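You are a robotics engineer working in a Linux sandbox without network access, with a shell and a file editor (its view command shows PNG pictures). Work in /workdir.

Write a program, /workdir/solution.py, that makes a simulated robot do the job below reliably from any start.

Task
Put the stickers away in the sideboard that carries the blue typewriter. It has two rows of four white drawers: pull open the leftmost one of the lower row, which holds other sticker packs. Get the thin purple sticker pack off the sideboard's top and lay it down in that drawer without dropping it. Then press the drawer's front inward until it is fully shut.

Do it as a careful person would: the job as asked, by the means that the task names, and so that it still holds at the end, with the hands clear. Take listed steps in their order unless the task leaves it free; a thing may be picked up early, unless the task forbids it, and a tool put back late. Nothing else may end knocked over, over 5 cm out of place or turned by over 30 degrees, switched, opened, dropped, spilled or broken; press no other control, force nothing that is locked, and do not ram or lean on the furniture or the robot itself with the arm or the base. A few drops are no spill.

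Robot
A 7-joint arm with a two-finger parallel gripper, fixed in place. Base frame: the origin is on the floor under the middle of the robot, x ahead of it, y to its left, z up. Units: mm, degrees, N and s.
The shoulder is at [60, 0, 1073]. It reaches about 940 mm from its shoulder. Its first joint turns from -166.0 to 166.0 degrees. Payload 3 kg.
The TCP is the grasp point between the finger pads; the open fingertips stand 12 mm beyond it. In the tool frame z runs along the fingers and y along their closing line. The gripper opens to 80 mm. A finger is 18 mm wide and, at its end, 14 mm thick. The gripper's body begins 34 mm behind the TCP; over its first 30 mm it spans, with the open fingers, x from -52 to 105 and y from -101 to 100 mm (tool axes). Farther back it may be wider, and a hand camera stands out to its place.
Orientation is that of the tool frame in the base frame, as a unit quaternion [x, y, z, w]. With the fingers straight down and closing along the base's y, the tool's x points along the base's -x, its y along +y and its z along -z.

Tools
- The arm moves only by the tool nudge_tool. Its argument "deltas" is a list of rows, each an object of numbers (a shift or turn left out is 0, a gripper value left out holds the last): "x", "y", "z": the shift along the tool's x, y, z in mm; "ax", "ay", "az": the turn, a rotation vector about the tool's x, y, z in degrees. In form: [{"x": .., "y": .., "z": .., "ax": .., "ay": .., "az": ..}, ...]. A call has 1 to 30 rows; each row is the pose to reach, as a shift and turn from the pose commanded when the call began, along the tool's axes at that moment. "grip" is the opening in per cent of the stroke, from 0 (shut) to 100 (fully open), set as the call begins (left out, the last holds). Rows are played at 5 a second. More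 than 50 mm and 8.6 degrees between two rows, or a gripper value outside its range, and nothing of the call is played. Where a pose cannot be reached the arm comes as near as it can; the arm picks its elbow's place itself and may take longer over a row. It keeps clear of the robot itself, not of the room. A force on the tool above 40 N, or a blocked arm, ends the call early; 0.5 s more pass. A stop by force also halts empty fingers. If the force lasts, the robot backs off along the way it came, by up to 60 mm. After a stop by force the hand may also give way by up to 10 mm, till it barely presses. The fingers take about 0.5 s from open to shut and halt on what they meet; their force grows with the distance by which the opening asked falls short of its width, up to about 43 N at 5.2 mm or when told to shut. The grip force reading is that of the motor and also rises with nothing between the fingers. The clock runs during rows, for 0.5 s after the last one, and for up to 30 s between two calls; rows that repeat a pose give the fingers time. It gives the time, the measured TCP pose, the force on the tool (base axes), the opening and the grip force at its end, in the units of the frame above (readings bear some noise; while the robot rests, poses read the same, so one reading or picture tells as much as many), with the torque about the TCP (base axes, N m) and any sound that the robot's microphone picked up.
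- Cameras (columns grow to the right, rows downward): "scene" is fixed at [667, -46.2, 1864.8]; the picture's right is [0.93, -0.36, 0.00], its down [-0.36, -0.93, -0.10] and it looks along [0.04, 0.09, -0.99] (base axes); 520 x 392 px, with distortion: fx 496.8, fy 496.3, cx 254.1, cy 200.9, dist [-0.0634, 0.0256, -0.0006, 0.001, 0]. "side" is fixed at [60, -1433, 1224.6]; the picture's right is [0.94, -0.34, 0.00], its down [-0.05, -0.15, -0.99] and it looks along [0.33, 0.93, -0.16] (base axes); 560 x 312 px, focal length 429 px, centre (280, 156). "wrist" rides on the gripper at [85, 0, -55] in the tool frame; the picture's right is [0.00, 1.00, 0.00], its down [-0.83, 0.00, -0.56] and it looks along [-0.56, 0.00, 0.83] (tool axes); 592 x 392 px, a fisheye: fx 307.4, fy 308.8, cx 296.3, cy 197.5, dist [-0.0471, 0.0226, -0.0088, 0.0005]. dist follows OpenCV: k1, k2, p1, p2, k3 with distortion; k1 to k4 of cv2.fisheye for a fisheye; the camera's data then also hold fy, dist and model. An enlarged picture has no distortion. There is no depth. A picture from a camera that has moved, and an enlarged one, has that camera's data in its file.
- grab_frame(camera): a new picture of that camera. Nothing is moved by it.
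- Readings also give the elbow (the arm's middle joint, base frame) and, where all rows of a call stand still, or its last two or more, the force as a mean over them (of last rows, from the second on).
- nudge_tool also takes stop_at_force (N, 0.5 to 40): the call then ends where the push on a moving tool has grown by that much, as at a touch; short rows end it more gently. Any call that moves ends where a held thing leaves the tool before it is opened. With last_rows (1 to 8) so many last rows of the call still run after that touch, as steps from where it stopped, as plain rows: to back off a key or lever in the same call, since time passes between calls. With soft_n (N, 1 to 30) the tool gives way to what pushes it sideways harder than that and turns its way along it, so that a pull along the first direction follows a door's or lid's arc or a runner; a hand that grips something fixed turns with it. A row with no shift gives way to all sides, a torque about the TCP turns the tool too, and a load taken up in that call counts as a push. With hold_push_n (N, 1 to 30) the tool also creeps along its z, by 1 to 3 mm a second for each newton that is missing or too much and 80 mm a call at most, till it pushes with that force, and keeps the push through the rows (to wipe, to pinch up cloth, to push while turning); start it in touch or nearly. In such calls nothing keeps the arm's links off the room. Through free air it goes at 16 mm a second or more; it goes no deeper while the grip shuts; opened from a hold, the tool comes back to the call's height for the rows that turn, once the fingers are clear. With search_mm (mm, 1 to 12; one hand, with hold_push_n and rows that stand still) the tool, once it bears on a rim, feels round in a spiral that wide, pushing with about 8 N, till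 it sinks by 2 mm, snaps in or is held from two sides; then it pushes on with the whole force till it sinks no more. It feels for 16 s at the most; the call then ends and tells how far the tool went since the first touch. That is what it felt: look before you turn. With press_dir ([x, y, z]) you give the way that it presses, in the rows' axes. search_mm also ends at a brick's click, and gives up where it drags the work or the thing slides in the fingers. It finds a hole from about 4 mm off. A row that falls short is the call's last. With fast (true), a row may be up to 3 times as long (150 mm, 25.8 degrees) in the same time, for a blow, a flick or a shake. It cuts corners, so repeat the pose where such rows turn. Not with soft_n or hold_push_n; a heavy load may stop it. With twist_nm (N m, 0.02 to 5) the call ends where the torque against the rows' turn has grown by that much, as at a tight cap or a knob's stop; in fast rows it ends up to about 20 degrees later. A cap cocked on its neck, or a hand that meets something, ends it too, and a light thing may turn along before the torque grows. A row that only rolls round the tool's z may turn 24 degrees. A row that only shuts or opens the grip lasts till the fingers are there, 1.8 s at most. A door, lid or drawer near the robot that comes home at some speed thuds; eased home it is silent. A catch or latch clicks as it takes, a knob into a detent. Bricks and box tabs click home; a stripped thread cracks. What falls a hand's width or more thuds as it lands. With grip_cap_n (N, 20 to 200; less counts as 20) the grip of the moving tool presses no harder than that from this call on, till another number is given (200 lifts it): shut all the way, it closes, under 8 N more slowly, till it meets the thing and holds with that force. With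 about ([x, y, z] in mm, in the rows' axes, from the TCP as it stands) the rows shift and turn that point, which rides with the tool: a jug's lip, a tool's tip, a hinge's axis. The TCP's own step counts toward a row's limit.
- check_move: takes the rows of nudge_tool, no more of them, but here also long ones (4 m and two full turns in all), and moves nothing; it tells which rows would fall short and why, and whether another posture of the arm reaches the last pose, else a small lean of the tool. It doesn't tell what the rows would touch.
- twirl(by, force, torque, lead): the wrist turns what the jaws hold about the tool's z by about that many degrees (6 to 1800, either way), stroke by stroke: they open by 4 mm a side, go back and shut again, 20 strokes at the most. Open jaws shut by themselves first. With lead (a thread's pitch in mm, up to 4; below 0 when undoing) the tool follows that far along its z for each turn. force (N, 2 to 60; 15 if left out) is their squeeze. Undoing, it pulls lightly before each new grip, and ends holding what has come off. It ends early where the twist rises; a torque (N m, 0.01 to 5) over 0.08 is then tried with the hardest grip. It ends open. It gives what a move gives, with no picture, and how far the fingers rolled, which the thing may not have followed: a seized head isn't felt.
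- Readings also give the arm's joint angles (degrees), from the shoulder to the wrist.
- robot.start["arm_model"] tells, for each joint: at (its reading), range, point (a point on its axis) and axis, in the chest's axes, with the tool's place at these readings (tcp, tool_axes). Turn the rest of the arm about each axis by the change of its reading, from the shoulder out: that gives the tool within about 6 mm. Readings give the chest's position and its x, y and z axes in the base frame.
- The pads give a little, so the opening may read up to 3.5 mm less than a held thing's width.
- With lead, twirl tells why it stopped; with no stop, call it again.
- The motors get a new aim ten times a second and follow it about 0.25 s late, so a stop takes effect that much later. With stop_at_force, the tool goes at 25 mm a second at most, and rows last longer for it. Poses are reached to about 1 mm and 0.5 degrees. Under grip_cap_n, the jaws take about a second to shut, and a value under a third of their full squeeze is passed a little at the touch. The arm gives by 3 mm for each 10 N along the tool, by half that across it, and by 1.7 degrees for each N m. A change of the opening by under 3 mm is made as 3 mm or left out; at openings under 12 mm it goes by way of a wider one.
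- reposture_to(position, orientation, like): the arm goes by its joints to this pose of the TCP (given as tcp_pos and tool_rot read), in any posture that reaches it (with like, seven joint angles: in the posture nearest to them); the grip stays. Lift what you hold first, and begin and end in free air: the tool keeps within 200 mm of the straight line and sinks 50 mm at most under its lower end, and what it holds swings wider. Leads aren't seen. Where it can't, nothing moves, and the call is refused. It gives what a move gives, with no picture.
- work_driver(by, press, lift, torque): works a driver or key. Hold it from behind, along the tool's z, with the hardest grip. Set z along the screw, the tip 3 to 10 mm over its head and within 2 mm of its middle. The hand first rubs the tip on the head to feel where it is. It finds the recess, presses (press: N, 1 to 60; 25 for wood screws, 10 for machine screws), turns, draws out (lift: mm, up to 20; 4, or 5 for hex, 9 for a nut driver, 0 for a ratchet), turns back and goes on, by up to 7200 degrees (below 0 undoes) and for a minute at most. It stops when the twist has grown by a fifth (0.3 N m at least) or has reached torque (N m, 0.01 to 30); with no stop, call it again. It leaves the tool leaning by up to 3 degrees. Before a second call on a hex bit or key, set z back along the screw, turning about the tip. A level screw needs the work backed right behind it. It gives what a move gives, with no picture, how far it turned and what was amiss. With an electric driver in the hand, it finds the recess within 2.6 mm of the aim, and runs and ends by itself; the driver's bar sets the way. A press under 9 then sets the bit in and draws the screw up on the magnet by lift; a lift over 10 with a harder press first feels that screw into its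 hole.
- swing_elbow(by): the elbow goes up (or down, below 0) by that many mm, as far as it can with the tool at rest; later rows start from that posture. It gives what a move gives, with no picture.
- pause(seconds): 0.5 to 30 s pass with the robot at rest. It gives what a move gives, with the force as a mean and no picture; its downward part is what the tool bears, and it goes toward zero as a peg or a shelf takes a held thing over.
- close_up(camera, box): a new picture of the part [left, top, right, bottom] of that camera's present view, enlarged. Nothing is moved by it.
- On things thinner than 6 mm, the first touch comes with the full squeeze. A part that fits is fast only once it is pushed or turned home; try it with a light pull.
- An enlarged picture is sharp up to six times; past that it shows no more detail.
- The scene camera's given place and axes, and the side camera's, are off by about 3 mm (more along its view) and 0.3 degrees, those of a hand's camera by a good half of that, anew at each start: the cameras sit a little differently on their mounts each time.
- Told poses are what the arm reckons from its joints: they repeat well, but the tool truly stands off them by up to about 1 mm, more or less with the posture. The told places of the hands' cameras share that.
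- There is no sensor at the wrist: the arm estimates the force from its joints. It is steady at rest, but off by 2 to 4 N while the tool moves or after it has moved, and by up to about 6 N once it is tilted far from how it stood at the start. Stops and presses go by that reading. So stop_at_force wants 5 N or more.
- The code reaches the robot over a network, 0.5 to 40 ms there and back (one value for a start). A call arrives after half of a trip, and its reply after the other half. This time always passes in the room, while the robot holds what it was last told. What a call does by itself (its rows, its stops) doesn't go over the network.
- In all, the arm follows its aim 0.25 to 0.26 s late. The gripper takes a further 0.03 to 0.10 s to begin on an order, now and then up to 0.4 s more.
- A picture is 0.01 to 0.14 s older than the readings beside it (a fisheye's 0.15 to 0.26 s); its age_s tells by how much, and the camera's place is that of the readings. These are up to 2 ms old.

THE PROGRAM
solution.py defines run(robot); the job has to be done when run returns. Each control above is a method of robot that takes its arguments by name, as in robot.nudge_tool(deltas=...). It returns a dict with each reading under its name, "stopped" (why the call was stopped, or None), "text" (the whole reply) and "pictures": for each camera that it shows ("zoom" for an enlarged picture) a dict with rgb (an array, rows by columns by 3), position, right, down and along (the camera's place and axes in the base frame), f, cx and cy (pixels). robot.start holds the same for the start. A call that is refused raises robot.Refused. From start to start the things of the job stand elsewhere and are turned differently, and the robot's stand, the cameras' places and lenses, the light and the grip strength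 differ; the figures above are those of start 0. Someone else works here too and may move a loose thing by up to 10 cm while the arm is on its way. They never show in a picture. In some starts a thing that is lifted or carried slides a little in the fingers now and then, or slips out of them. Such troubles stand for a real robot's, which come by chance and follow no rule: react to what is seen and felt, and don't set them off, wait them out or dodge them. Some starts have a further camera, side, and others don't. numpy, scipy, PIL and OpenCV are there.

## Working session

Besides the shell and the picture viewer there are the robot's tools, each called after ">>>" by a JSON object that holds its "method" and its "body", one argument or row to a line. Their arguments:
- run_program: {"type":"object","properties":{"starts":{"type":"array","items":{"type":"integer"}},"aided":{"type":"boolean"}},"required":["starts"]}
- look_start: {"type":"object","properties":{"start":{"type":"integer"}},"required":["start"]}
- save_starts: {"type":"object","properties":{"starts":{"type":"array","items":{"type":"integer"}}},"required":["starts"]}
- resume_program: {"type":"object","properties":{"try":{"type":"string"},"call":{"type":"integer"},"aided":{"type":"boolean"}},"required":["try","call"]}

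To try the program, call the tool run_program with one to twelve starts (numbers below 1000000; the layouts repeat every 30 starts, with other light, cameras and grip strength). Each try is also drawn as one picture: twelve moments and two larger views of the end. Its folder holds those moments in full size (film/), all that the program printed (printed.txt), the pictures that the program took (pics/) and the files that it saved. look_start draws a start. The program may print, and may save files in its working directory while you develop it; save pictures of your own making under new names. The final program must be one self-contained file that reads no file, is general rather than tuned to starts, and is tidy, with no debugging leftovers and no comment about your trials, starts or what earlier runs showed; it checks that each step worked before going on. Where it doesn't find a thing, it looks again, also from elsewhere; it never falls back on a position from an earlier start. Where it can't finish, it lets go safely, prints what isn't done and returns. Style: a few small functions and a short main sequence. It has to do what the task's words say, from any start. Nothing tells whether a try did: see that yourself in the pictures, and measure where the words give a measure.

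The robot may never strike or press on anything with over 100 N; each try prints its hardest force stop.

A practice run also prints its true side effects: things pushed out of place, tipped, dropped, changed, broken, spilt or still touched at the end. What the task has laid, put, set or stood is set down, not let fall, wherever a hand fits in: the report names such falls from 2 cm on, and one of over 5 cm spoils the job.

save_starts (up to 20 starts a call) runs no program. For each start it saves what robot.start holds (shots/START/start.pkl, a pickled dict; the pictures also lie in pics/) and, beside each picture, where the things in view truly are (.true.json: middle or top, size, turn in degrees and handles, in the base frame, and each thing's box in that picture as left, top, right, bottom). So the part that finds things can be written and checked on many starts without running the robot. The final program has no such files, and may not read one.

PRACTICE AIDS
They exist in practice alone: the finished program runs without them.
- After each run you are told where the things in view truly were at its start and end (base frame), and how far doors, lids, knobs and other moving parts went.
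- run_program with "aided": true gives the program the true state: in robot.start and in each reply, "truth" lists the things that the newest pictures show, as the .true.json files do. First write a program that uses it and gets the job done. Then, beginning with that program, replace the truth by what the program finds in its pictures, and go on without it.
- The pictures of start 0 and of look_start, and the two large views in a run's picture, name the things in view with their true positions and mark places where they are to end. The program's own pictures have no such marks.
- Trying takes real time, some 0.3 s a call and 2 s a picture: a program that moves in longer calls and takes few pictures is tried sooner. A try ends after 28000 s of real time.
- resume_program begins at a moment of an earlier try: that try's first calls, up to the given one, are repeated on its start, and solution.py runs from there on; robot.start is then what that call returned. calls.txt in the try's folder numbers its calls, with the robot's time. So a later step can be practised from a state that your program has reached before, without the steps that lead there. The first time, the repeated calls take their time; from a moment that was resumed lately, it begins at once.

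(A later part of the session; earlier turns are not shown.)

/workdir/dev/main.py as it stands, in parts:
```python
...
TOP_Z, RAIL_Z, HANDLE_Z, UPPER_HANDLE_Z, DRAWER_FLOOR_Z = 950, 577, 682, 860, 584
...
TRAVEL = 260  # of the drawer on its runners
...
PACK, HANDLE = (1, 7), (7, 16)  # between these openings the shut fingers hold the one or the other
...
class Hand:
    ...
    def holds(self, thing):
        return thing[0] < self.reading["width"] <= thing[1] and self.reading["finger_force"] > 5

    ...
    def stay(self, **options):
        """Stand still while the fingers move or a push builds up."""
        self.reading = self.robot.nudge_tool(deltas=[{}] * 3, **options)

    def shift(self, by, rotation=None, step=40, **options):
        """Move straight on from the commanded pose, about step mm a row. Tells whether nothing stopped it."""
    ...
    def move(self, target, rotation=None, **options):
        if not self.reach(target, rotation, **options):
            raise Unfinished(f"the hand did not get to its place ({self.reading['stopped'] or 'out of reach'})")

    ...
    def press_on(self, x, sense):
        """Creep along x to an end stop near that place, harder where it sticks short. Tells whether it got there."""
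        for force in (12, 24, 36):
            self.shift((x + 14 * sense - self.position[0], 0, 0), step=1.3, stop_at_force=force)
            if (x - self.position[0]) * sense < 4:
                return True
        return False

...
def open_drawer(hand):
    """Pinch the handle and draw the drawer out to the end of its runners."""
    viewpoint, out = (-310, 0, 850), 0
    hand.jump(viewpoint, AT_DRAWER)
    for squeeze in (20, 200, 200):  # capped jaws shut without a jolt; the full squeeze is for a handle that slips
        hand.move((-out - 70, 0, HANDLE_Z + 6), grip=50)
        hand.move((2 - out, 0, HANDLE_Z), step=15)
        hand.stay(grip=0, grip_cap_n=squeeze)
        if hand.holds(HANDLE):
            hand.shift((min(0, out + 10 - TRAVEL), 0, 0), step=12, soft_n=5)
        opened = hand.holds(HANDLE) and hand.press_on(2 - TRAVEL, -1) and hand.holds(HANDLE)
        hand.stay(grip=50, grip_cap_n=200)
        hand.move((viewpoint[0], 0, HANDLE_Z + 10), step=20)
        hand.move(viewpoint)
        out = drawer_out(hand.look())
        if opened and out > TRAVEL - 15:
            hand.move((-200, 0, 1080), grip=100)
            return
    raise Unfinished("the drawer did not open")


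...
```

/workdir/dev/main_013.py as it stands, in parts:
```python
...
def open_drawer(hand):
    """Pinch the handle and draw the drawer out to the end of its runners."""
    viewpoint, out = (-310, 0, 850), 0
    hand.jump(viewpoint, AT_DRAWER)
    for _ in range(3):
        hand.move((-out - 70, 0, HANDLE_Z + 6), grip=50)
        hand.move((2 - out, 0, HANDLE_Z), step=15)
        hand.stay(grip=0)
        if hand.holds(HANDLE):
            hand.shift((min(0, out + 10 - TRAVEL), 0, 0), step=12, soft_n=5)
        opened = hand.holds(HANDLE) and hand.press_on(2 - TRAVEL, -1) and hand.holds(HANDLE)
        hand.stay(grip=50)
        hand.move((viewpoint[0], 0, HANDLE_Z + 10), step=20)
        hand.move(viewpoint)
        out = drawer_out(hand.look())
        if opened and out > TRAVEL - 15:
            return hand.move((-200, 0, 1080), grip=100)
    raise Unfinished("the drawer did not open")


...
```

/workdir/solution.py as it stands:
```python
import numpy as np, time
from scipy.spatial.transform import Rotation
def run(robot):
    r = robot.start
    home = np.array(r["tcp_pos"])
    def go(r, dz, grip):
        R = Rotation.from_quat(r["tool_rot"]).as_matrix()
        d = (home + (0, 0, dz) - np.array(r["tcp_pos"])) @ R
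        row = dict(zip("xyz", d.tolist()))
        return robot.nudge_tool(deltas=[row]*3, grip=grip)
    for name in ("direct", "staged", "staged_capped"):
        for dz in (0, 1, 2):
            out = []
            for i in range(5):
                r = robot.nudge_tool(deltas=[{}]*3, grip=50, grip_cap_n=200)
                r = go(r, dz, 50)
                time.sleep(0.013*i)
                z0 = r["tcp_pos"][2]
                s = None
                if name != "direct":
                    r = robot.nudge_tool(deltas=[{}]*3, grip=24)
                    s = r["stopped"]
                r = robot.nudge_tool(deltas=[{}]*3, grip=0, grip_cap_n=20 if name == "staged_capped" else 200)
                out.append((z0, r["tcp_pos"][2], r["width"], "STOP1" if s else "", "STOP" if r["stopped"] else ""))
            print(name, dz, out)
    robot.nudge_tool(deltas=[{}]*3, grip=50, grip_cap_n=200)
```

>>> {"method": "resume_program", "body": {
  "try": "026_start304",
  "call": 9
}}

```text
start 304: the program ran to its end; ended at 237 s after 166 calls; force stops 4, the hardest at 40 N; side effects: none; picture: runs/031_start304/film.png
truly, at the start (base frame, mm): typewriter sideboard first lower drawer middle [344.0, 872.0, 635.0], slid to 0.0 (shut 0.0, open 260.0); sticker pack middle [500.0, 716.0, 952.0], turned 40.0 degrees
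truly, at the end (base frame, mm): typewriter sideboard first lower drawer middle [344.0, 872.0, 635.0], slid to -0.0 (shut 0.0, open 260.0); sticker pack middle [500.0, 716.0, 952.0], turned 40.0 degrees; typewriter sideboard first upper drawer middle [344.0, 872.0, 813.0], slid to 0.0 (shut 0.0, open 260.0); space bar middle [269.0, 849.0, 984.0], slid to -0.0 (shut 0.0, open 8.0); letter n key middle [306.0, 839.0, 992.0], slid to -0.0 (shut 0.0, open 9.0); letter m key middle [322.0, 823.0, 992.0], slid to -0.0 (shut 0.0, open 9.0); letter b key middle [290.0, 855.0, 992.0], slid to -0.0 (shut 0.0, open 9.0); letter v key middle [275.0, 871.0, 992.0], slid to -0.0 (shut 0.0, open 9.0); stencils box middle [393.0, 922.0, 440.0], turned -46.0 degrees; letter c key middle [259.0, 887.0, 992.0], slid to -0.0 (shut 0.0, open 9.0); letter x key middle [243.0, 903.0, 992.0], slid to -0.0 (shut 0.0, open 9.0); letter j key middle [329.0, 846.0, 1001.0], slid to -0.0 (shut 0.0, open 9.0); letter h key middle [313.0, 862.0, 1001.0], slid to -0.0 (shut 0.0, open 9.0); letter k key middle [345.0, 830.0, 1001.0], slid to -0.0 (shut 0.0, open 9.0); letter g key middle [297.0, 878.0, 1001.0], slid to -0.0 (shut 0.0, open 9.0); letter l key middle [361.0, 814.0, 1001.0], slid to -0.0 (shut 0.0, open 9.0)
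truly, parts that move: typewriter sideboard first lower drawer slides from 0 (shut) to 260 (open) mm: 0 at the start, 0 to 0.1 on the way, -0 at the end; typewriter sideboard first upper drawer slides from 0 (shut) to 260 (open) mm: 0 at the start, 0 to 0 on the way, 0 at the end; space bar slides from 0 (shut) to 8 (open) mm: -0 at the start, -0 to -0 on the way, -0 at the end; letter n key slides from 0 (shut) to 9 (open) mm: -0 at the start, -0 to -0 on the way, -0 at the end; letter m key slides from 0 (shut) to 9 (open) mm: -0 at the start, -0 to -0 on the way, -0 at the end; letter b key slides from 0 (shut) to 9 (open) mm: -0 at the start, -0 to -0 on the way, -0 at the end; letter v key slides from 0 (shut) to 9 (open) mm: -0 at the start, -0 to -0 on the way, -0 at the end; letter c key slides from 0 (shut) to 9 (open) mm: -0 at the start, -0 to -0 on the way, -0 at the end
direct 0 [(682.3, 681.2, 11.9, '', ''), (682.3, 681.4, 11.9, '', ''), (682.6, 681.2, 11.9, '', ''), (682.3, 680.9, 11.9, '', 'STOP'), (682.5, 681.2, 11.9, '', '')]
direct 1 [(682.6, 681.4, 11.9, '', ''), (683.1, 681.2, 11.9, '', ''), (683.1, 681.3, 11.9, '', ''), (683.3, 681.5, 11.9, '', ''), (683.2, 681.4, 11.9, '', 'STOP')]
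direct 2 [(684.2, 681.6, 11.9, '', ''), (684.2, 681.5, 11.9, '', ''), (684.0, 681.4, 11.9, '', ''), (684.5, 681.5, 11.9, '', ''), (683.6, 681.4, 11.9, '', '')]
staged 0 [(682.4, 681.3, 11.9, '', ''), (682.0, 681.3, 11.9, '', ''), (682.4, 681.3, 11.9, '', ''), (682.2, 681.4, 11.9, '', ''), (681.8, 681.3, 11.9, '', '')]
staged 1 [(683.2, 681.2, 11.9, '', ''), (683.2, 681.3, 11.9, '', ''), (683.1, 681.4, 11.9, '', ''), (683.6, 681.4, 11.9, '', ''), (683.6, 681.6, 11.9, '', '')]
staged 2 [(683.6, 681.3, 11.9, '', ''), (684.0, 681.3, 11.9, '', ''), (687.0, 681.6, 11.9, '', 'STOP'), (683.9, 681.5, 11.9, '', ''), (683.9, 681.5, 11.9, '', '')]
staged_capped 0 [(685.3, 681.5, 11.9, '', ''), (685.4, 681.1, 11.9, '', 'STOP'), (682.2, 681.3, 11.9, '', ''), (682.3, 681.0, 11.9, '', ''), (682.7, 681.3, 11.9, '', '')]
staged_capped 1 [(682.8, 681.1, 11.9, '', ''), (683.1, 681.5, 11.9, '', ''), (683.3, 681.2, 11.9, '', ''), (683.8, 681.1, 11.9, '', ''), (683.2, 681.2, 11.9, '', '')]
staged_capped 2 [(684.1, 681.5, 11.9, '', ''), (687.2, 681.4, 11.9, '', ''), (690.2, 681.4, 11.9, '', ''), (692.9, 681.3, 11.9, '', ''), (694.9, 681.7, 11.9, '', '')]
```

```bash
cd /workdir; python3 - <<'EOF'
p='dev/main.py'
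s=open(p).read()
old=s[s.index("    for squeeze in (20, 200, 200):"):s.index("        hand.move((viewpoint[0], 0, HANDLE_Z + 10), step=20)")]
new='''    for _ in range(3):
        hand.move((-out - 70, 0, HANDLE_Z + 6), grip=50)
        hand.move((2 - out, 0, HANDLE_Z), step=15)
        for opening in (24, 0):  # in two stages, so that the first finger meets the handle slowly
            hand.stay(grip=opening)
        if hand.holds(HANDLE):
            hand.shift((min(0, out + 10 - TRAVEL), 0, 0), step=12, soft_n=5)
        opened = hand.holds(HANDLE) and hand.press_on(2 - TRAVEL, -1) and hand.holds(HANDLE)
        hand.stay(grip=50)
'''
s=s.replace(old,new)
open(p,'w').write(s)
EOF
cp dev/main.py solution.py; diff dev/final_026.py solution.py; python3 -c "import ast;ast.parse(open('solution.py').read())"
```

```text
299c299
<     for squeeze in (20, 200, 200):  # capped jaws shut without a jolt; the full squeeze is for a handle that slips
---
>     for _ in range(3):
302c302,303
<         hand.stay(grip=0, grip_cap_n=squeeze)
---
>         for opening in (24, 0):  # in two stages, so that the first finger meets the handle slowly
>             hand.stay(grip=opening)
306c307
<         hand.stay(grip=50, grip_cap_n=200)
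---
>         hand.stay(grip=50)
```

>>> {"method": "run_program", "body": {
  "starts": [310,311,312,313,314,315,316,317,318,319,334,340]
}}

```text
start 310: the program ran to its end; ended at 143 s after 77 calls; force stops 0; side effects: none; picture: runs/032_start310/film.png
truly, at the start (base frame, mm): typewriter sideboard first lower drawer middle [414.0, 872.0, 635.0], slid to 0.0 (shut 0.0, open 260.0); sticker pack middle [739.0, 548.0, 952.0], turned 40.0 degrees
truly, at the end (base frame, mm): typewriter sideboard first lower drawer middle [414.0, 872.0, 635.0], slid to -0.0 (shut 0.0, open 260.0); sticker pack middle [393.0, 933.0, 592.0], turned 134.0 degrees; typewriter sideboard first upper drawer middle [414.0, 872.0, 813.0], slid to 0.0 (shut 0.0, open 260.0); space bar middle [340.0, 849.0, 984.0], slid to -0.0 (shut 0.0, open 8.0); letter n key middle [377.0, 839.0, 992.0], slid to -0.0 (shut 0.0, open 9.0); letter m key middle [393.0, 823.0, 992.0], slid to -0.0 (shut 0.0, open 9.0); letter b key middle [361.0, 855.0, 992.0], slid to -0.0 (shut 0.0, open 9.0); letter v key middle [345.0, 871.0, 992.0], slid to -0.0 (shut 0.0, open 9.0); letter c key middle [329.0, 887.0, 992.0], slid to -0.0 (shut 0.0, open 9.0); letter x key middle [313.0, 903.0, 992.0], slid to -0.0 (shut 0.0, open 9.0); letter j key middle [400.0, 846.0, 1001.0], slid to -0.0 (shut 0.0, open 9.0); letter z key middle [298.0, 918.0, 992.0], slid to -0.0 (shut 0.0, open 9.0); letter h key middle [384.0, 862.0, 1001.0], slid to -0.0 (shut 0.0, open 9.0); letter k key middle [416.0, 830.0, 1001.0], slid to -0.0 (shut 0.0, open 9.0); letter g key middle [368.0, 878.0, 1001.0], slid to -0.0 (shut 0.0, open 9.0); letter l key middle [432.0, 814.0, 1001.0], slid to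 -0.0 (shut 0.0, open 9.0)
truly, parts that move: typewriter sideboard first lower drawer slides from 0 (shut) to 260 (open) mm: 0 at the start, 0 to 260 on the way, -0 at the end; space bar slides from 0 (shut) to 8 (open) mm: -0 at the start, -0 to -0 on the way, -0 at the end; letter m key slides from 0 (shut) to 9 (open) mm: -0 at the start, -0 to -0 on the way, -0 at the end; letter n key slides from 0 (shut) to 9 (open) mm: -0 at the start, -0 to -0 on the way, -0 at the end; letter b key slides from 0 (shut) to 9 (open) mm: -0 at the start, -0 to -0 on the way, -0 at the end; letter v key slides from 0 (shut) to 9 (open) mm: -0 at the start, -0 to -0 on the way, -0 at the end; letter c key slides from 0 (shut) to 9 (open) mm: -0 at the start, -0 to -0 on the way, -0 at the end; letter k key slides from 0 (shut) to 9 (open) mm: -0 at the start, -0 to -0 on the way, -0 at the end

start 311: the program ran to its end; ended at 131 s after 68 calls; force stops 0; side effects: none; picture: runs/032_start311/film.png
truly, at the start (base frame, mm): typewriter sideboard first lower drawer middle [860.0, 323.0, 635.0], slid to 0.0 (shut 0.0, open 260.0); sticker pack middle [860.0, -195.0, 952.0], turned -5.0 degrees
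truly, at the end (base frame, mm): typewriter sideboard first lower drawer middle [860.0, 323.0, 635.0], slid to -0.0 (shut 0.0, open 260.0); sticker pack middle [888.0, 386.0, 592.0], turned 89.0 degrees; typewriter sideboard first upper drawer middle [860.0, 323.0, 813.0], slid to 0.0 (shut 0.0, open 260.0); space bar middle [791.0, 360.0, 984.0], slid to -0.0 (shut 0.0, open 8.0); letter n key middle [810.0, 326.0, 992.0], slid to -0.0 (shut 0.0, open 9.0); letter b key middle [810.0, 349.0, 992.0], slid to -0.0 (shut 0.0, open 9.0); letter m key middle [810.0, 304.0, 992.0], slid to -0.0 (shut 0.0, open 9.0); letter v key middle [810.0, 371.0, 992.0], slid to -0.0 (shut 0.0, open 9.0); letter c key middle [810.0, 394.0, 992.0], slid to -0.0 (shut 0.0, open 9.0); letter x key middle [810.0, 416.0, 992.0], slid to -0.0 (shut 0.0, open 9.0); letter z key middle [810.0, 439.0, 992.0], slid to -0.0 (shut 0.0, open 9.0); letter h key middle [831.0, 337.0, 1001.0], slid to -0.0 (shut 0.0, open 9.0); letter j key middle [831.0, 315.0, 1001.0], slid to -0.0 (shut 0.0, open 9.0); letter g key middle [831.0, 360.0, 1001.0], slid to -0.0 (shut 0.0, open 9.0); letter k key middle [831.0, 292.0, 1001.0], slid to -0.0 (shut 0.0, open 9.0); letter f key middle [831.0, 382.0, 1001.0], slid to -0.0 (shut 0.0, open 9.0)
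truly, parts that move: typewriter sideboard first lower drawer slides from 0 (shut) to 260 (open) mm: 0 at the start, 0 to 260 on the way, -0 at the end; space bar slides from 0 (shut) to 8 (open) mm: -0 at the start, -0 to -0 on the way, -0 at the end; letter m key slides from 0 (shut) to 9 (open) mm: -0 at the start, -0 to -0 on the way, -0 at the end; letter n key slides from 0 (shut) to 9 (open) mm: -0 at the start, -0 to -0 on the way, -0 at the end; letter b key slides from 0 (shut) to 9 (open) mm: -0 at the start, -0 to -0 on the way, -0 at the end; letter v key slides from 0 (shut) to 9 (open) mm: -0 at the start, -0 to -0 on the way, -0 at the end; letter c key slides from 0 (shut) to 9 (open) mm: -0 at the start, -0 to -0 on the way, -0 at the end; letter k key slides from 0 (shut) to 9 (open) mm: -0 at the start, -0 to -0 on the way, -0 at the end

start 312: the program ran to its end; ended at 139 s after 75 calls; force stops 0; side effects: none; picture: runs/032_start312/film.png
truly, at the start (base frame, mm): typewriter sideboard first lower drawer middle [810.0, 323.0, 635.0], slid to 0.0 (shut 0.0, open 260.0); sticker pack middle [810.0, -61.0, 952.0], turned -5.0 degrees; letter m key middle [760.0, 304.0, 992.0], slid to -0.0 (shut 0.0, open 9.0); space bar middle [741.0, 360.0, 984.0], slid to -0.0 (shut 0.0, open 8.0); letter n key middle [760.0, 326.0, 992.0], slid to -0.0 (shut 0.0, open 9.0); letter l key middle [781.0, 270.0, 1001.0], slid to -0.0 (shut 0.0, open 9.0); letter b key middle [760.0, 349.0, 992.0], slid to -0.0 (shut 0.0, open 9.0); letter k key middle [781.0, 292.0, 1001.0], slid to -0.0 (shut 0.0, open 9.0); letter j key middle [781.0, 315.0, 1001.0], slid to -0.0 (shut 0.0, open 9.0); letter v key middle [760.0, 371.0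, 992.0], slid to -0.0 (shut 0.0, open 9.0); letter h key middle [781.0, 337.0, 1001.0], slid to -0.0 (shut 0.0, open 9.0); letter p key middle [802.0, 259.0, 1010.0], slid to -0.0 (shut 0.0, open 9.0); letter o key middle [802.0, 281.0, 1010.0], slid to -0.0 (shut 0.0, open 9.0); letter c key middle [760.0, 394.0, 992.0], slid to -0.0 (shut 0.0, open 9.0); letter g key middle [781.0, 360.0, 1001.0], slid to -0.0 (shut 0.0, open 9.0); letter i key middle [802.0, 304.0, 1010.0], slid to -0.0 (shut 0.0, open 9.0)
truly, at the end (base frame, mm): typewriter sideboard first lower drawer middle [810.0, 323.0, 635.0], slid to -0.0 (shut 0.0, open 260.0); sticker pack middle [839.0, 384.0, 592.0], turned 90.0 degrees; typewriter sideboard first upper drawer middle [810.0, 323.0, 813.0], slid to 0.0 (shut 0.0, open 260.0); space bar middle [741.0, 360.0, 984.0], slid to -0.0 (shut 0.0, open 8.0); letter n key middle [760.0, 326.0, 992.0], slid to -0.0 (shut 0.0, open 9.0); letter m key middle [760.0, 304.0, 992.0], slid to -0.0 (shut 0.0, open 9.0); letter b key middle [760.0, 349.0, 992.0], slid to -0.0 (shut 0.0, open 9.0); letter v key middle [760.0, 371.0, 992.0], slid to -0.0 (shut 0.0, open 9.0); letter c key middle [760.0, 394.0, 992.0], slid to -0.0 (shut 0.0, open 9.0); letter x key middle [760.0, 416.0, 992.0], slid to -0.0 (shut 0.0, open 9.0); letter z key middle [760.0, 439.0, 992.0], slid to -0.0 (shut 0.0, open 9.0); letter j key middle [781.0, 315.0, 1001.0], slid to -0.0 (shut 0.0, open 9.0); letter h key middle [781.0, 337.0, 1001.0], slid to -0.0 (shut 0.0, open 9.0); letter k key middle [781.0, 292.0, 1001.0], slid to -0.0 (shut 0.0, open 9.0); letter g key middle [781.0, 360.0, 1001.0], slid to -0.0 (shut 0.0, open 9.0); letter l key middle [781.0, 270.0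, 1001.0], slid to -0.0 (shut 0.0, open 9.0)
truly, parts that move: typewriter sideboard first lower drawer slides from 0 (shut) to 260 (open) mm: 0 at the start, 0 to 260 on the way, -0 at the end; letter m key slides from 0 (shut) to 9 (open) mm: -0 at the start, -0 to -0 on the way, -0 at the end; space bar slides from 0 (shut) to 8 (open) mm: -0 at the start, -0 to -0 on the way, -0 at the end; letter n key slides from 0 (shut) to 9 (open) mm: -0 at the start, -0 to -0 on the way, -0 at the end; letter l key slides from 0 (shut) to 9 (open) mm: -0 at the start, -0 to -0 on the way, -0 at the end; letter b key slides from 0 (shut) to 9 (open) mm: -0 at the start, -0 to -0 on the way, -0 at the end; letter k key slides from 0 (shut) to 9 (open) mm: -0 at the start, -0 to -0 on the way, -0 at the end; letter j key slides from 0 (shut) to 9 (open) mm: -0 at the start, -0 to -0 on the way, -0 at the end

start 313: the program ran to its end; ended at 155 s after 85 calls; force stops 0; side effects: none; picture: runs/032_start313/film.png
truly, at the start (base frame, mm): typewriter sideboard first lower drawer middle [860.0, 323.0, 635.0], slid to 0.0 (shut 0.0, open 260.0); sticker pack middle [860.0, 8.0, 952.0], turned -5.0 degrees
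truly, at the end (base frame, mm): typewriter sideboard first lower drawer middle [860.0, 323.0, 635.0], slid to -0.0 (shut 0.0, open 260.0); sticker pack middle [892.0, 383.0, 592.0], turned 94.0 degrees; typewriter sideboard first upper drawer middle [860.0, 323.0, 813.0], slid to 0.0 (shut 0.0, open 260.0); space bar middle [791.0, 360.0, 984.0], slid to -0.0 (shut 0.0, open 8.0); letter n key middle [810.0, 326.0, 992.0], slid to -0.0 (shut 0.0, open 9.0); letter m key middle [810.0, 304.0, 992.0], slid to -0.0 (shut 0.0, open 9.0); letter b key middle [810.0, 349.0, 992.0], slid to -0.0 (shut 0.0, open 9.0); letter v key middle [810.0, 371.0, 992.0], slid to -0.0 (shut 0.0, open 9.0); letter c key middle [810.0, 394.0, 992.0], slid to -0.0 (shut 0.0, open 9.0); letter x key middle [810.0, 416.0, 992.0], slid to -0.0 (shut 0.0, open 9.0); letter z key middle [810.0, 439.0, 992.0], slid to -0.0 (shut 0.0, open 9.0); letter j key middle [831.0, 315.0, 1001.0], slid to -0.0 (shut 0.0, open 9.0); letter h key middle [831.0, 337.0, 1001.0], slid to -0.0 (shut 0.0, open 9.0); letter k key middle [831.0, 292.0, 1001.0], slid to -0.0 (shut 0.0, open 9.0); letter g key middle [831.0, 360.0, 1001.0], slid to -0.0 (shut 0.0, open 9.0); letter l key middle [831.0, 270.0, 1001.0], slid to -0.0 (shut 0.0, open 9.0)
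truly, parts that move: typewriter sideboard first lower drawer slides from 0 (shut) to 260 (open) mm: 0 at the start, 0 to 260 on the way, -0 at the end; space bar slides from 0 (shut) to 8 (open) mm: -0 at the start, -0 to -0 on the way, -0 at the end; letter m key slides from 0 (shut) to 9 (open) mm: -0 at the start, -0 to -0 on the way, -0 at the end; letter n key slides from 0 (shut) to 9 (open) mm: -0 at the start, -0 to -0 on the way, -0 at the end; letter b key slides from 0 (shut) to 9 (open) mm: -0 at the start, -0 to -0 on the way, -0 at the end; letter v key slides from 0 (shut) to 9 (open) mm: -0 at the start, -0 to -0 on the way, -0 at the end; letter c key slides from 0 (shut) to 9 (open) mm: -0 at the start, -0 to -0 on the way, -0 at the end; letter k key slides from 0 (shut) to 9 (open) mm: -0 at the start, -0 to -0 on the way, -0 at the end

start 314: the program ran to its end; ended at 131 s after 67 calls; force stops 0; side effects: none; picture: runs/032_start314/film.png
truly, at the start (base frame, mm): typewriter sideboard first lower drawer middle [810.0, 323.0, 635.0], slid to 0.0 (shut 0.0, open 260.0); sticker pack middle [810.0, 95.0, 952.0], turned -5.0 degrees
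truly, at the end (base frame, mm): typewriter sideboard first lower drawer middle [810.0, 323.0, 635.0], slid to -0.0 (shut 0.0, open 260.0); sticker pack middle [839.0, 381.0, 592.0], turned 92.0 degrees; typewriter sideboard first upper drawer middle [810.0, 323.0, 813.0], slid to 0.0 (shut 0.0, open 260.0); space bar middle [741.0, 360.0, 984.0], slid to -0.0 (shut 0.0, open 8.0); letter n key middle [760.0, 326.0, 992.0], slid to -0.0 (shut 0.0, open 9.0); letter m key middle [760.0, 304.0, 992.0], slid to -0.0 (shut 0.0, open 9.0); letter b key middle [760.0, 349.0, 992.0], slid to -0.0 (shut 0.0, open 9.0); letter v key middle [760.0, 371.0, 992.0], slid to -0.0 (shut 0.0, open 9.0); letter c key middle [760.0, 394.0, 992.0], slid to -0.0 (shut 0.0, open 9.0); letter x key middle [760.0, 416.0, 992.0], slid to -0.0 (shut 0.0, open 9.0); letter z key middle [760.0, 439.0, 992.0], slid to -0.0 (shut 0.0, open 9.0); letter j key middle [781.0, 315.0, 1001.0], slid to -0.0 (shut 0.0, open 9.0); letter h key middle [781.0, 337.0, 1001.0], slid to -0.0 (shut 0.0, open 9.0); letter k key middle [781.0, 292.0, 1001.0], slid to -0.0 (shut 0.0, open 9.0); letter g key middle [781.0, 360.0, 1001.0], slid to -0.0 (shut 0.0, open 9.0); letter l key middle [781.0, 270.0, 1001.0], slid to -0.0 (shut 0.0, open 9.0)
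truly, parts that move: typewriter sideboard first lower drawer slides from 0 (shut) to 260 (open) mm: 0 at the start, 0 to 260 on the way, -0 at the end; space bar slides from 0 (shut) to 8 (open) mm: -0 at the start, -0 to -0 on the way, -0 at the end; letter m key slides from 0 (shut) to 9 (open) mm: -0 at the start, -0 to -0 on the way, -0 at the end; letter n key slides from 0 (shut) to 9 (open) mm: -0 at the start, -0 to -0 on the way, -0 at the end; letter b key slides from 0 (shut) to 9 (open) mm: -0 at the start, -0 to -0 on the way, -0 at the end; letter v key slides from 0 (shut) to 9 (open) mm: -0 at the start, -0 to -0 on the way, -0 at the end; letter c key slides from 0 (shut) to 9 (open) mm: -0 at the start, -0 to -0 on the way, -0 at the end; letter k key slides from 0 (shut) to 9 (open) mm: -0 at the start, -0 to -0 on the way, -0 at the end

start 315: the program ran to its end; ended at 136 s after 69 calls; force stops 0; side effects: none; picture: runs/032_start315/film.png
truly, at the start (base frame, mm): typewriter sideboard first lower drawer middle [860.0, 323.0, 635.0], slid to 0.0 (shut 0.0, open 260.0); sticker pack middle [860.0, 50.0, 952.0], turned -5.0 degrees; letter m key middle [810.0, 304.0, 992.0], slid to -0.0 (shut 0.0, open 9.0); space bar middle [791.0, 360.0, 984.0], slid to -0.0 (shut 0.0, open 8.0); letter n key middle [810.0, 326.0, 992.0], slid to -0.0 (shut 0.0, open 9.0); letter l key middle [831.0, 270.0, 1001.0], slid to -0.0 (shut 0.0, open 9.0); letter b key middle [810.0, 349.0, 992.0], slid to -0.0 (shut 0.0, open 9.0); letter k key middle [831.0, 292.0, 1001.0], slid to -0.0 (shut 0.0, open 9.0); letter j key middle [831.0, 315.0, 1001.0], slid to -0.0 (shut 0.0, open 9.0); letter v key middle [810.0, 371.0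, 992.0], slid to -0.0 (shut 0.0, open 9.0); letter h key middle [831.0, 337.0, 1001.0], slid to -0.0 (shut 0.0, open 9.0); letter p key middle [852.0, 259.0, 1010.0], slid to -0.0 (shut 0.0, open 9.0); letter o key middle [852.0, 281.0, 1010.0], slid to -0.0 (shut 0.0, open 9.0); letter c key middle [810.0, 394.0, 992.0], slid to -0.0 (shut 0.0, open 9.0); letter g key middle [831.0, 360.0, 1001.0], slid to -0.0 (shut 0.0, open 9.0); letter i key middle [852.0, 304.0, 1010.0], slid to -0.0 (shut 0.0, open 9.0)
truly, at the end (base frame, mm): typewriter sideboard first lower drawer middle [860.0, 323.0, 635.0], slid to 0.0 (shut 0.0, open 260.0); sticker pack middle [888.0, 383.0, 592.0], turned 89.0 degrees; typewriter sideboard first upper drawer middle [860.0, 323.0, 813.0], slid to 0.0 (shut 0.0, open 260.0); space bar middle [791.0, 360.0, 984.0], slid to -0.0 (shut 0.0, open 8.0); letter n key middle [810.0, 326.0, 992.0], slid to -0.0 (shut 0.0, open 9.0); letter m key middle [810.0, 304.0, 992.0], slid to -0.0 (shut 0.0, open 9.0); letter b key middle [810.0, 349.0, 992.0], slid to -0.0 (shut 0.0, open 9.0); letter v key middle [810.0, 371.0, 992.0], slid to -0.0 (shut 0.0, open 9.0); letter c key middle [810.0, 394.0, 992.0], slid to -0.0 (shut 0.0, open 9.0); letter x key middle [810.0, 416.0, 992.0], slid to -0.0 (shut 0.0, open 9.0); letter j key middle [831.0, 315.0, 1001.0], slid to -0.0 (shut 0.0, open 9.0); letter h key middle [831.0, 337.0, 1001.0], slid to -0.0 (shut 0.0, open 9.0); letter z key middle [810.0, 439.0, 992.0], slid to -0.0 (shut 0.0, open 9.0); letter k key middle [831.0, 292.0, 1001.0], slid to -0.0 (shut 0.0, open 9.0); letter g key middle [831.0, 360.0, 1001.0], slid to -0.0 (shut 0.0, open 9.0); letter l key middle [831.0, 270.0,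 1001.0], slid to -0.0 (shut 0.0, open 9.0)
truly, parts that move: typewriter sideboard first lower drawer slides from 0 (shut) to 260 (open) mm: 0 at the start, 0 to 260 on the way, 0 at the end; letter m key slides from 0 (shut) to 9 (open) mm: -0 at the start, -0 to -0 on the way, -0 at the end; space bar slides from 0 (shut) to 8 (open) mm: -0 at the start, -0 to -0 on the way, -0 at the end; letter n key slides from 0 (shut) to 9 (open) mm: -0 at the start, -0 to -0 on the way, -0 at the end; letter l key slides from 0 (shut) to 9 (open) mm: -0 at the start, -0 to -0 on the way, -0 at the end; letter b key slides from 0 (shut) to 9 (open) mm: -0 at the start, -0 to -0 on the way, -0 at the end; letter k key slides from 0 (shut) to 9 (open) mm: -0 at the start, -0 to -0 on the way, -0 at the end; letter j key slides from 0 (shut) to 9 (open) mm: -0 at the start, -0 to -0 on the way, -0 at the end

start 316: the program ran to its end; ended at 142 s after 75 calls; force stops 0; side effects: none; picture: runs/032_start316/film.png
truly, at the start (base frame, mm): typewriter sideboard first lower drawer middle [910.0, 323.0, 635.0], slid to 0.0 (shut 0.0, open 260.0); sticker pack middle [830.0, -30.0, 952.0], turned -5.0 degrees
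truly, at the end (base frame, mm): typewriter sideboard first lower drawer middle [910.0, 323.0, 635.0], slid to -0.0 (shut 0.0, open 260.0); sticker pack middle [939.0, 383.0, 592.0], turned 90.0 degrees; typewriter sideboard first upper drawer middle [910.0, 323.0, 813.0], slid to 0.0 (shut 0.0, open 260.0); space bar middle [841.0, 360.0, 984.0], slid to -0.0 (shut 0.0, open 8.0); letter n key middle [860.0, 326.0, 992.0], slid to -0.0 (shut 0.0, open 9.0); letter m key middle [860.0, 304.0, 992.0], slid to -0.0 (shut 0.0, open 9.0); letter b key middle [860.0, 349.0, 992.0], slid to -0.0 (shut 0.0, open 9.0); letter v key middle [860.0, 371.0, 992.0], slid to -0.0 (shut 0.0, open 9.0); letter c key middle [860.0, 394.0, 992.0], slid to -0.0 (shut 0.0, open 9.0); letter x key middle [860.0, 416.0, 992.0], slid to -0.0 (shut 0.0, open 9.0); letter z key middle [860.0, 439.0, 992.0], slid to -0.0 (shut 0.0, open 9.0); letter j key middle [881.0, 315.0, 1001.0], slid to -0.0 (shut 0.0, open 9.0); letter h key middle [881.0, 337.0, 1001.0], slid to -0.0 (shut 0.0, open 9.0); letter k key middle [881.0, 292.0, 1001.0], slid to -0.0 (shut 0.0, open 9.0); letter g key middle [881.0, 360.0, 1001.0], slid to -0.0 (shut 0.0, open 9.0); letter l key middle [881.0, 270.0, 1001.0], slid to -0.0 (shut 0.0, open 9.0)
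truly, parts that move: typewriter sideboard first lower drawer slides from 0 (shut) to 260 (open) mm: 0 at the start, 0 to 260 on the way, -0 at the end; space bar slides from 0 (shut) to 8 (open) mm: -0 at the start, -0 to -0 on the way, -0 at the end; letter m key slides from 0 (shut) to 9 (open) mm: -0 at the start, -0 to -0 on the way, -0 at the end; letter n key slides from 0 (shut) to 9 (open) mm: -0 at the start, -0 to -0 on the way, -0 at the end; letter b key slides from 0 (shut) to 9 (open) mm: -0 at the start, -0 to -0 on the way, -0 at the end; letter v key slides from 0 (shut) to 9 (open) mm: -0 at the start, -0 to -0 on the way, -0 at the end; letter c key slides from 0 (shut) to 9 (open) mm: -0 at the start, -0 to -0 on the way, -0 at the end; letter k key slides from 0 (shut) to 9 (open) mm: -0 at the start, -0 to -0 on the way, -0 at the end

start 317: the program ran to its end; ended at 134 s after 67 calls; force stops 0; side effects: none; picture: runs/032_start317/film.png
truly, at the start (base frame, mm): typewriter sideboard first lower drawer middle [860.0, 323.0, 635.0], slid to 0.0 (shut 0.0, open 260.0); sticker pack middle [860.0, -71.0, 952.0], turned -5.0 degrees
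truly, at the end (base frame, mm): typewriter sideboard first lower drawer middle [860.0, 323.0, 635.0], slid to -0.0 (shut 0.0, open 260.0); sticker pack middle [889.0, 380.0, 592.0], turned 91.0 degrees; typewriter sideboard first upper drawer middle [860.0, 323.0, 813.0], slid to 0.0 (shut 0.0, open 260.0); space bar middle [791.0, 360.0, 984.0], slid to -0.0 (shut 0.0, open 8.0); letter n key middle [810.0, 326.0, 992.0], slid to -0.0 (shut 0.0, open 9.0); letter m key middle [810.0, 304.0, 992.0], slid to -0.0 (shut 0.0, open 9.0); letter b key middle [810.0, 349.0, 992.0], slid to -0.0 (shut 0.0, open 9.0); letter v key middle [810.0, 371.0, 992.0], slid to -0.0 (shut 0.0, open 9.0); letter c key middle [810.0, 394.0, 992.0], slid to -0.0 (shut 0.0, open 9.0); letter x key middle [810.0, 416.0, 992.0], slid to -0.0 (shut 0.0, open 9.0); letter j key middle [831.0, 315.0, 1001.0], slid to -0.0 (shut 0.0, open 9.0); letter z key middle [810.0, 439.0, 992.0], slid to -0.0 (shut 0.0, open 9.0); letter h key middle [831.0, 337.0, 1001.0], slid to -0.0 (shut 0.0, open 9.0); letter k key middle [831.0, 292.0, 1001.0], slid to -0.0 (shut 0.0, open 9.0); letter g key middle [831.0, 360.0, 1001.0], slid to -0.0 (shut 0.0, open 9.0); letter l key middle [831.0, 270.0, 1001.0], slid to -0.0 (shut 0.0, open 9.0)
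truly, parts that move: typewriter sideboard first lower drawer slides from 0 (shut) to 260 (open) mm: 0 at the start, 0 to 260 on the way, -0 at the end; space bar slides from 0 (shut) to 8 (open) mm: -0 at the start, -0 to -0 on the way, -0 at the end; letter m key slides from 0 (shut) to 9 (open) mm: -0 at the start, -0 to -0 on the way, -0 at the end; letter n key slides from 0 (shut) to 9 (open) mm: -0 at the start, -0 to -0 on the way, -0 at the end; letter b key slides from 0 (shut) to 9 (open) mm: -0 at the start, -0 to -0 on the way, -0 at the end; letter v key slides from 0 (shut) to 9 (open) mm: -0 at the start, -0 to -0 on the way, -0 at the end; letter c key slides from 0 (shut) to 9 (open) mm: -0 at the start, -0 to -0 on the way, -0 at the end; letter k key slides from 0 (shut) to 9 (open) mm: -0 at the start, -0 to -0 on the way, -0 at the end

start 318: the program ran to its end; ended at 130 s after 67 calls; force stops 0; side effects: none; picture: runs/032_start318/film.png
truly, at the start (base frame, mm): typewriter sideboard first lower drawer middle [860.0, 323.0, 635.0], slid to 0.0 (shut 0.0, open 260.0); sticker pack middle [800.0, -30.0, 952.0], turned -5.0 degrees
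truly, at the end (base frame, mm): typewriter sideboard first lower drawer middle [860.0, 323.0, 635.0], slid to -0.0 (shut 0.0, open 260.0); sticker pack middle [889.0, 383.0, 592.0], turned 91.0 degrees; typewriter sideboard first upper drawer middle [860.0, 323.0, 813.0], slid to 0.0 (shut 0.0, open 260.0); space bar middle [791.0, 360.0, 984.0], slid to -0.0 (shut 0.0, open 8.0); letter n key middle [810.0, 326.0, 992.0], slid to -0.0 (shut 0.0, open 9.0); letter m key middle [810.0, 304.0, 992.0], slid to -0.0 (shut 0.0, open 9.0); letter b key middle [810.0, 349.0, 992.0], slid to -0.0 (shut 0.0, open 9.0); letter v key middle [810.0, 371.0, 992.0], slid to -0.0 (shut 0.0, open 9.0); letter c key middle [810.0, 394.0, 992.0], slid to -0.0 (shut 0.0, open 9.0); letter x key middle [810.0, 416.0, 992.0], slid to -0.0 (shut 0.0, open 9.0); letter j key middle [831.0, 315.0, 1001.0], slid to -0.0 (shut 0.0, open 9.0); letter z key middle [810.0, 439.0, 992.0], slid to -0.0 (shut 0.0, open 9.0); letter h key middle [831.0, 337.0, 1001.0], slid to -0.0 (shut 0.0, open 9.0); letter k key middle [831.0, 292.0, 1001.0], slid to -0.0 (shut 0.0, open 9.0); letter g key middle [831.0, 360.0, 1001.0], slid to -0.0 (shut 0.0, open 9.0); letter l key middle [831.0, 270.0, 1001.0], slid to -0.0 (shut 0.0, open 9.0)
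truly, parts that move: typewriter sideboard first lower drawer slides from 0 (shut) to 260 (open) mm: 0 at the start, 0 to 260 on the way, -0 at the end; space bar slides from 0 (shut) to 8 (open) mm: -0 at the start, -0 to -0 on the way, -0 at the end; letter m key slides from 0 (shut) to 9 (open) mm: -0 at the start, -0 to -0 on the way, -0 at the end; letter n key slides from 0 (shut) to 9 (open) mm: -0 at the start, -0 to -0 on the way, -0 at the end; letter b key slides from 0 (shut) to 9 (open) mm: -0 at the start, -0 to -0 on the way, -0 at the end; letter v key slides from 0 (shut) to 9 (open) mm: -0 at the start, -0 to -0 on the way, -0 at the end; letter c key slides from 0 (shut) to 9 (open) mm: -0 at the start, -0 to -0 on the way, -0 at the end; letter k key slides from 0 (shut) to 9 (open) mm: -0 at the start, -0 to -0 on the way, -0 at the end

start 319: the program ran to its end; ended at 147 s after 77 calls; force stops 0; side effects: none; picture: runs/032_start319/film.png
truly, at the start (base frame, mm): typewriter sideboard first lower drawer middle [414.0, 872.0, 635.0], slid to 0.0 (shut 0.0, open 260.0); sticker pack middle [552.0, 735.0, 952.0], turned 40.0 degrees
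truly, at the end (base frame, mm): typewriter sideboard first lower drawer middle [414.0, 872.0, 635.0], slid to -0.0 (shut 0.0, open 260.0); sticker pack middle [389.0, 936.0, 592.0], turned 133.0 degrees; typewriter sideboard first upper drawer middle [414.0, 872.0, 813.0], slid to 0.0 (shut 0.0, open 260.0); space bar middle [340.0, 849.0, 984.0], slid to -0.0 (shut 0.0, open 8.0); letter n key middle [377.0, 839.0, 992.0], slid to -0.0 (shut 0.0, open 9.0); letter m key middle [393.0, 823.0, 992.0], slid to -0.0 (shut 0.0, open 9.0); letter b key middle [361.0, 855.0, 992.0], slid to -0.0 (shut 0.0, open 9.0); letter v key middle [345.0, 871.0, 992.0], slid to -0.0 (shut 0.0, open 9.0); letter c key middle [329.0, 887.0, 992.0], slid to -0.0 (shut 0.0, open 9.0); letter x key middle [313.0, 903.0, 992.0], slid to -0.0 (shut 0.0, open 9.0); letter z key middle [298.0, 918.0, 992.0], slid to -0.0 (shut 0.0, open 9.0); letter j key middle [400.0, 846.0, 1001.0], slid to -0.0 (shut 0.0, open 9.0); letter h key middle [384.0, 862.0, 1001.0], slid to -0.0 (shut 0.0, open 9.0); letter k key middle [416.0, 830.0, 1001.0], slid to -0.0 (shut 0.0, open 9.0); letter g key middle [368.0, 878.0, 1001.0], slid to -0.0 (shut 0.0, open 9.0); letter l key middle [432.0, 814.0, 1001.0], slid to -0.0 (shut 0.0, open 9.0)
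truly, parts that move: typewriter sideboard first lower drawer slides from 0 (shut) to 260 (open) mm: 0 at the start, 0 to 260 on the way, -0 at the end; space bar slides from 0 (shut) to 8 (open) mm: -0 at the start, -0 to -0 on the way, -0 at the end; letter m key slides from 0 (shut) to 9 (open) mm: -0 at the start, -0 to -0 on the way, -0 at the end; letter n key slides from 0 (shut) to 9 (open) mm: -0 at the start, -0 to -0 on the way, -0 at the end; letter b key slides from 0 (shut) to 9 (open) mm: -0 at the start, -0 to -0 on the way, -0 at the end; letter v key slides from 0 (shut) to 9 (open) mm: -0 at the start, -0 to -0 on the way, -0 at the end; letter c key slides from 0 (shut) to 9 (open) mm: -0 at the start, -0 to -0 on the way, -0 at the end; letter k key slides from 0 (shut) to 9 (open) mm: -0 at the start, -0 to -0 on the way, -0 at the end

start 334: the program ran to its end; ended at 142 s after 76 calls; force stops 0; side effects: none; picture: runs/032_start334/film.png
truly, at the start (base frame, mm): typewriter sideboard first lower drawer middle [344.0, 872.0, 635.0], slid to 0.0 (shut 0.0, open 260.0); sticker pack middle [500.0, 716.0, 952.0], turned 40.0 degrees
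truly, at the end (base frame, mm): typewriter sideboard first lower drawer middle [344.0, 872.0, 635.0], slid to -0.0 (shut 0.0, open 260.0); sticker pack middle [325.0, 933.0, 592.0], turned 135.0 degrees; typewriter sideboard first upper drawer middle [344.0, 872.0, 813.0], slid to 0.0 (shut 0.0, open 260.0); space bar middle [269.0, 849.0, 984.0], slid to -0.0 (shut 0.0, open 8.0); letter n key middle [306.0, 839.0, 992.0], slid to -0.0 (shut 0.0, open 9.0); letter m key middle [322.0, 823.0, 992.0], slid to -0.0 (shut 0.0, open 9.0); letter b key middle [290.0, 855.0, 992.0], slid to -0.0 (shut 0.0, open 9.0); letter v key middle [275.0, 871.0, 992.0], slid to -0.0 (shut 0.0, open 9.0); letter c key middle [259.0, 887.0, 992.0], slid to -0.0 (shut 0.0, open 9.0); letter x key middle [243.0, 903.0, 992.0], slid to -0.0 (shut 0.0, open 9.0); letter j key middle [329.0, 846.0, 1001.0], slid to -0.0 (shut 0.0, open 9.0); letter z key middle [227.0, 918.0, 992.0], slid to -0.0 (shut 0.0, open 9.0); letter h key middle [313.0, 862.0, 1001.0], slid to -0.0 (shut 0.0, open 9.0); letter k key middle [345.0, 830.0, 1001.0], slid to -0.0 (shut 0.0, open 9.0); letter g key middle [297.0, 878.0, 1001.0], slid to -0.0 (shut 0.0, open 9.0); letter l key middle [361.0, 814.0, 1001.0], slid to -0.0 (shut 0.0, open 9.0)
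truly, parts that move: typewriter sideboard first lower drawer slides from 0 (shut) to 260 (open) mm: 0 at the start, 0 to 260 on the way, -0 at the end; space bar slides from 0 (shut) to 8 (open) mm: -0 at the start, -0 to -0 on the way, -0 at the end; letter m key slides from 0 (shut) to 9 (open) mm: -0 at the start, -0 to -0 on the way, -0 at the end; letter n key slides from 0 (shut) to 9 (open) mm: -0 at the start, -0 to -0 on the way, -0 at the end; letter b key slides from 0 (shut) to 9 (open) mm: -0 at the start, -0 to -0 on the way, -0 at the end; letter v key slides from 0 (shut) to 9 (open) mm: -0 at the start, -0 to -0 on the way, -0 at the end; letter c key slides from 0 (shut) to 9 (open) mm: -0 at the start, -0 to -0 on the way, -0 at the end; letter k key slides from 0 (shut) to 9 (open) mm: -0 at the start, -0 to -0 on the way, -0 at the end

start 340: the program ran to its end; ended at 138 s after 75 calls; force stops 0; side effects: none; picture: runs/032_start340/film.png
truly, at the start (base frame, mm): typewriter sideboard first lower drawer middle [415.0, 872.0, 635.0], slid to 0.0 (shut 0.0, open 260.0); sticker pack middle [740.0, 547.0, 952.0], turned 40.0 degrees
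truly, at the end (base frame, mm): typewriter sideboard first lower drawer middle [415.0, 872.0, 635.0], slid to -0.0 (shut 0.0, open 260.0); sticker pack middle [393.0, 939.0, 592.0], turned 136.0 degrees; typewriter sideboard first upper drawer middle [415.0, 872.0, 813.0], slid to 0.0 (shut 0.0, open 260.0); space bar middle [340.0, 849.0, 984.0], slid to -0.0 (shut 0.0, open 8.0); letter n key middle [377.0, 839.0, 992.0], slid to -0.0 (shut 0.0, open 9.0); letter m key middle [393.0, 823.0, 992.0], slid to -0.0 (shut 0.0, open 9.0); letter b key middle [362.0, 855.0, 992.0], slid to -0.0 (shut 0.0, open 9.0); letter v key middle [346.0, 871.0, 992.0], slid to -0.0 (shut 0.0, open 9.0); letter c key middle [330.0, 887.0, 992.0], slid to -0.0 (shut 0.0, open 9.0); letter x key middle [314.0, 902.0, 992.0], slid to -0.0 (shut 0.0, open 9.0); letter z key middle [298.0, 918.0, 992.0], slid to -0.0 (shut 0.0, open 9.0); letter j key middle [400.0, 846.0, 1001.0], slid to -0.0 (shut 0.0, open 9.0); letter h key middle [384.0, 862.0, 1001.0], slid to -0.0 (shut 0.0, open 9.0); letter k key middle [416.0, 830.0, 1001.0], slid to -0.0 (shut 0.0, open 9.0); letter g key middle [368.0, 878.0, 1001.0], slid to -0.0 (shut 0.0, open 9.0); letter l key middle [432.0, 814.0, 1001.0], slid to -0.0 (shut 0.0, open 9.0)
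truly, parts that move: typewriter sideboard first lower drawer slides from 0 (shut) to 260 (open) mm: 0 at the start, 0 to 260 on the way, -0 at the end; space bar slides from 0 (shut) to 8 (open) mm: -0 at the start, -0 to -0 on the way, -0 at the end; letter m key slides from 0 (shut) to 9 (open) mm: -0 at the start, -0 to -0 on the way, -0 at the end; letter n key slides from 0 (shut) to 9 (open) mm: -0 at the start, -0 to -0 on the way, -0 at the end; letter b key slides from 0 (shut) to 9 (open) mm: -0 at the start, -0 to -0 on the way, -0 at the end; letter v key slides from 0 (shut) to 9 (open) mm: -0 at the start, -0 to -0 on the way, -0 at the end; letter c key slides from 0 (shut) to 9 (open) mm: -0 at the start, -0 to -0 on the way, -0 at the end; letter k key slides from 0 (shut) to 9 (open) mm: -0 at the start, -0 to -0 on the way, -0 at the end
```

View /workdir/runs/032_start313/film.png

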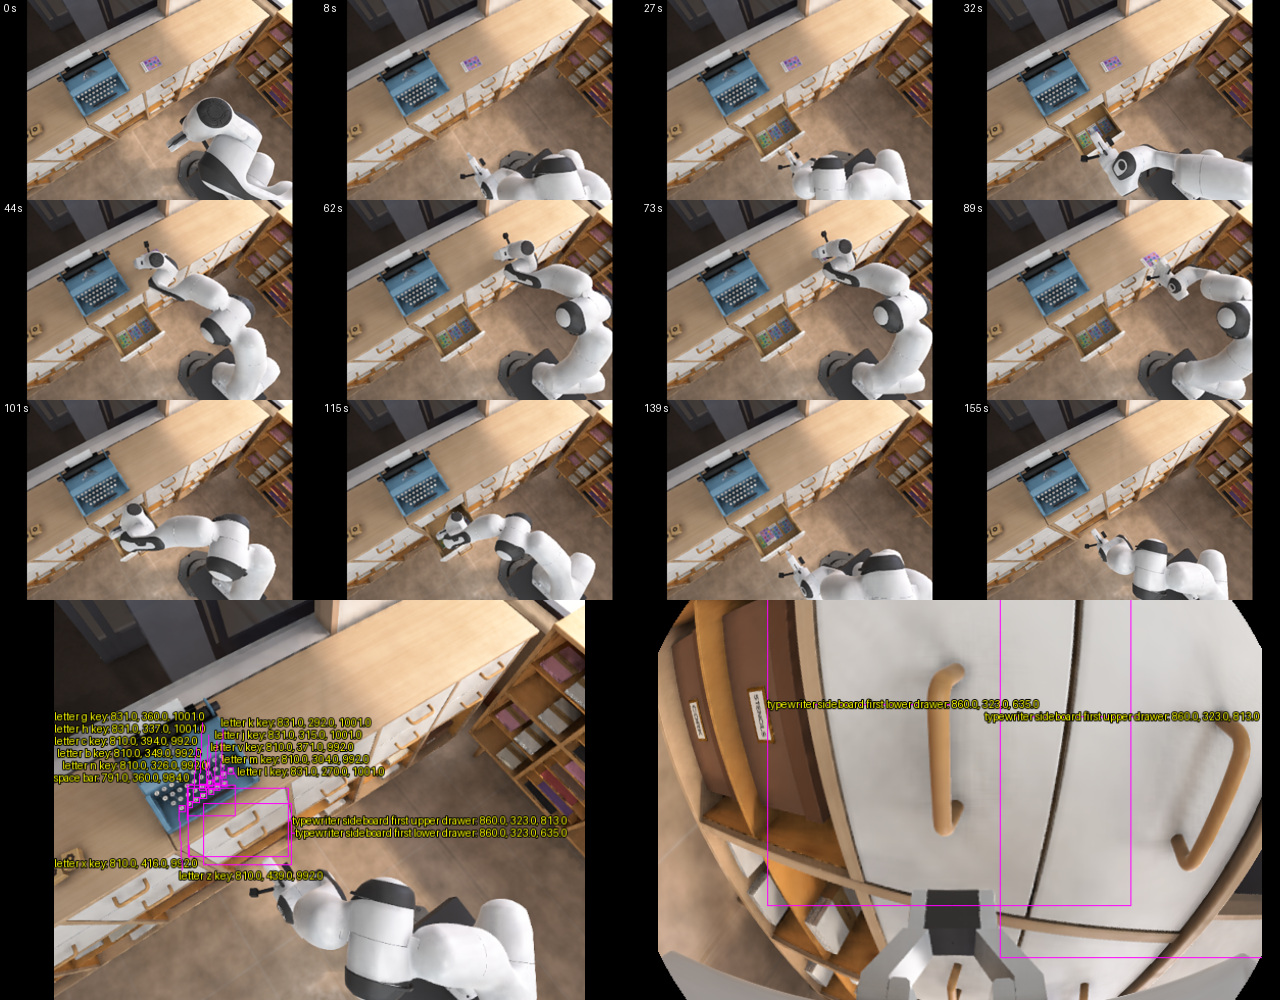

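```bash
cd /workdir; for d in runs/032_*; do echo "$d printed: $(wc -c < $d/printed.txt)"; done; ls runs/032_start313/pics | grep png; cat dev/mont.py
```

```text
runs/032_start310 printed: 0
runs/032_start311 printed: 0
runs/032_start312 printed: 0
runs/032_start313 printed: 0
runs/032_start314 printed: 0
runs/032_start315 printed: 0
runs/032_start316 printed: 0
runs/032_start317 printed: 0
runs/032_start318 printed: 0
runs/032_start319 printed: 0
runs/032_start334 printed: 0
runs/032_start340 printed: 0
000_scene.png
000_side.png
000_wrist.png
001_wrist.png
002_scene.png
005_wrist.png
021_wrist.png
024_scene.png
029_wrist.png
035_wrist.png
038_wrist.png
044_wrist.png
051_wrist.png
057_wrist.png
064_wrist.png
068_wrist.png
098_wrist.png
import sys,glob
from PIL import Image,ImageDraw
cols=int(sys.argv[1]);w=int(sys.argv[2]);fs=sys.argv[3:];h=w*2//3
W=Image.new('RGB',(w*cols,h*((len(fs)+cols-1)//cols)))
for k,f in enumerate(fs):
    im=Image.open(f).convert('RGB');s=min(w/im.width,h/im.height);im=im.resize((int(im.width*s),int(im.height*s)),Image.LANCZOS)
    ImageDraw.Draw(im).text((2,2),'/'.join(f.split('/')[-3::2]),fill=(255,255,0))
    W.paste(im,(k%cols*w,k//cols*h))
W.save('/tmp/m.png')
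```

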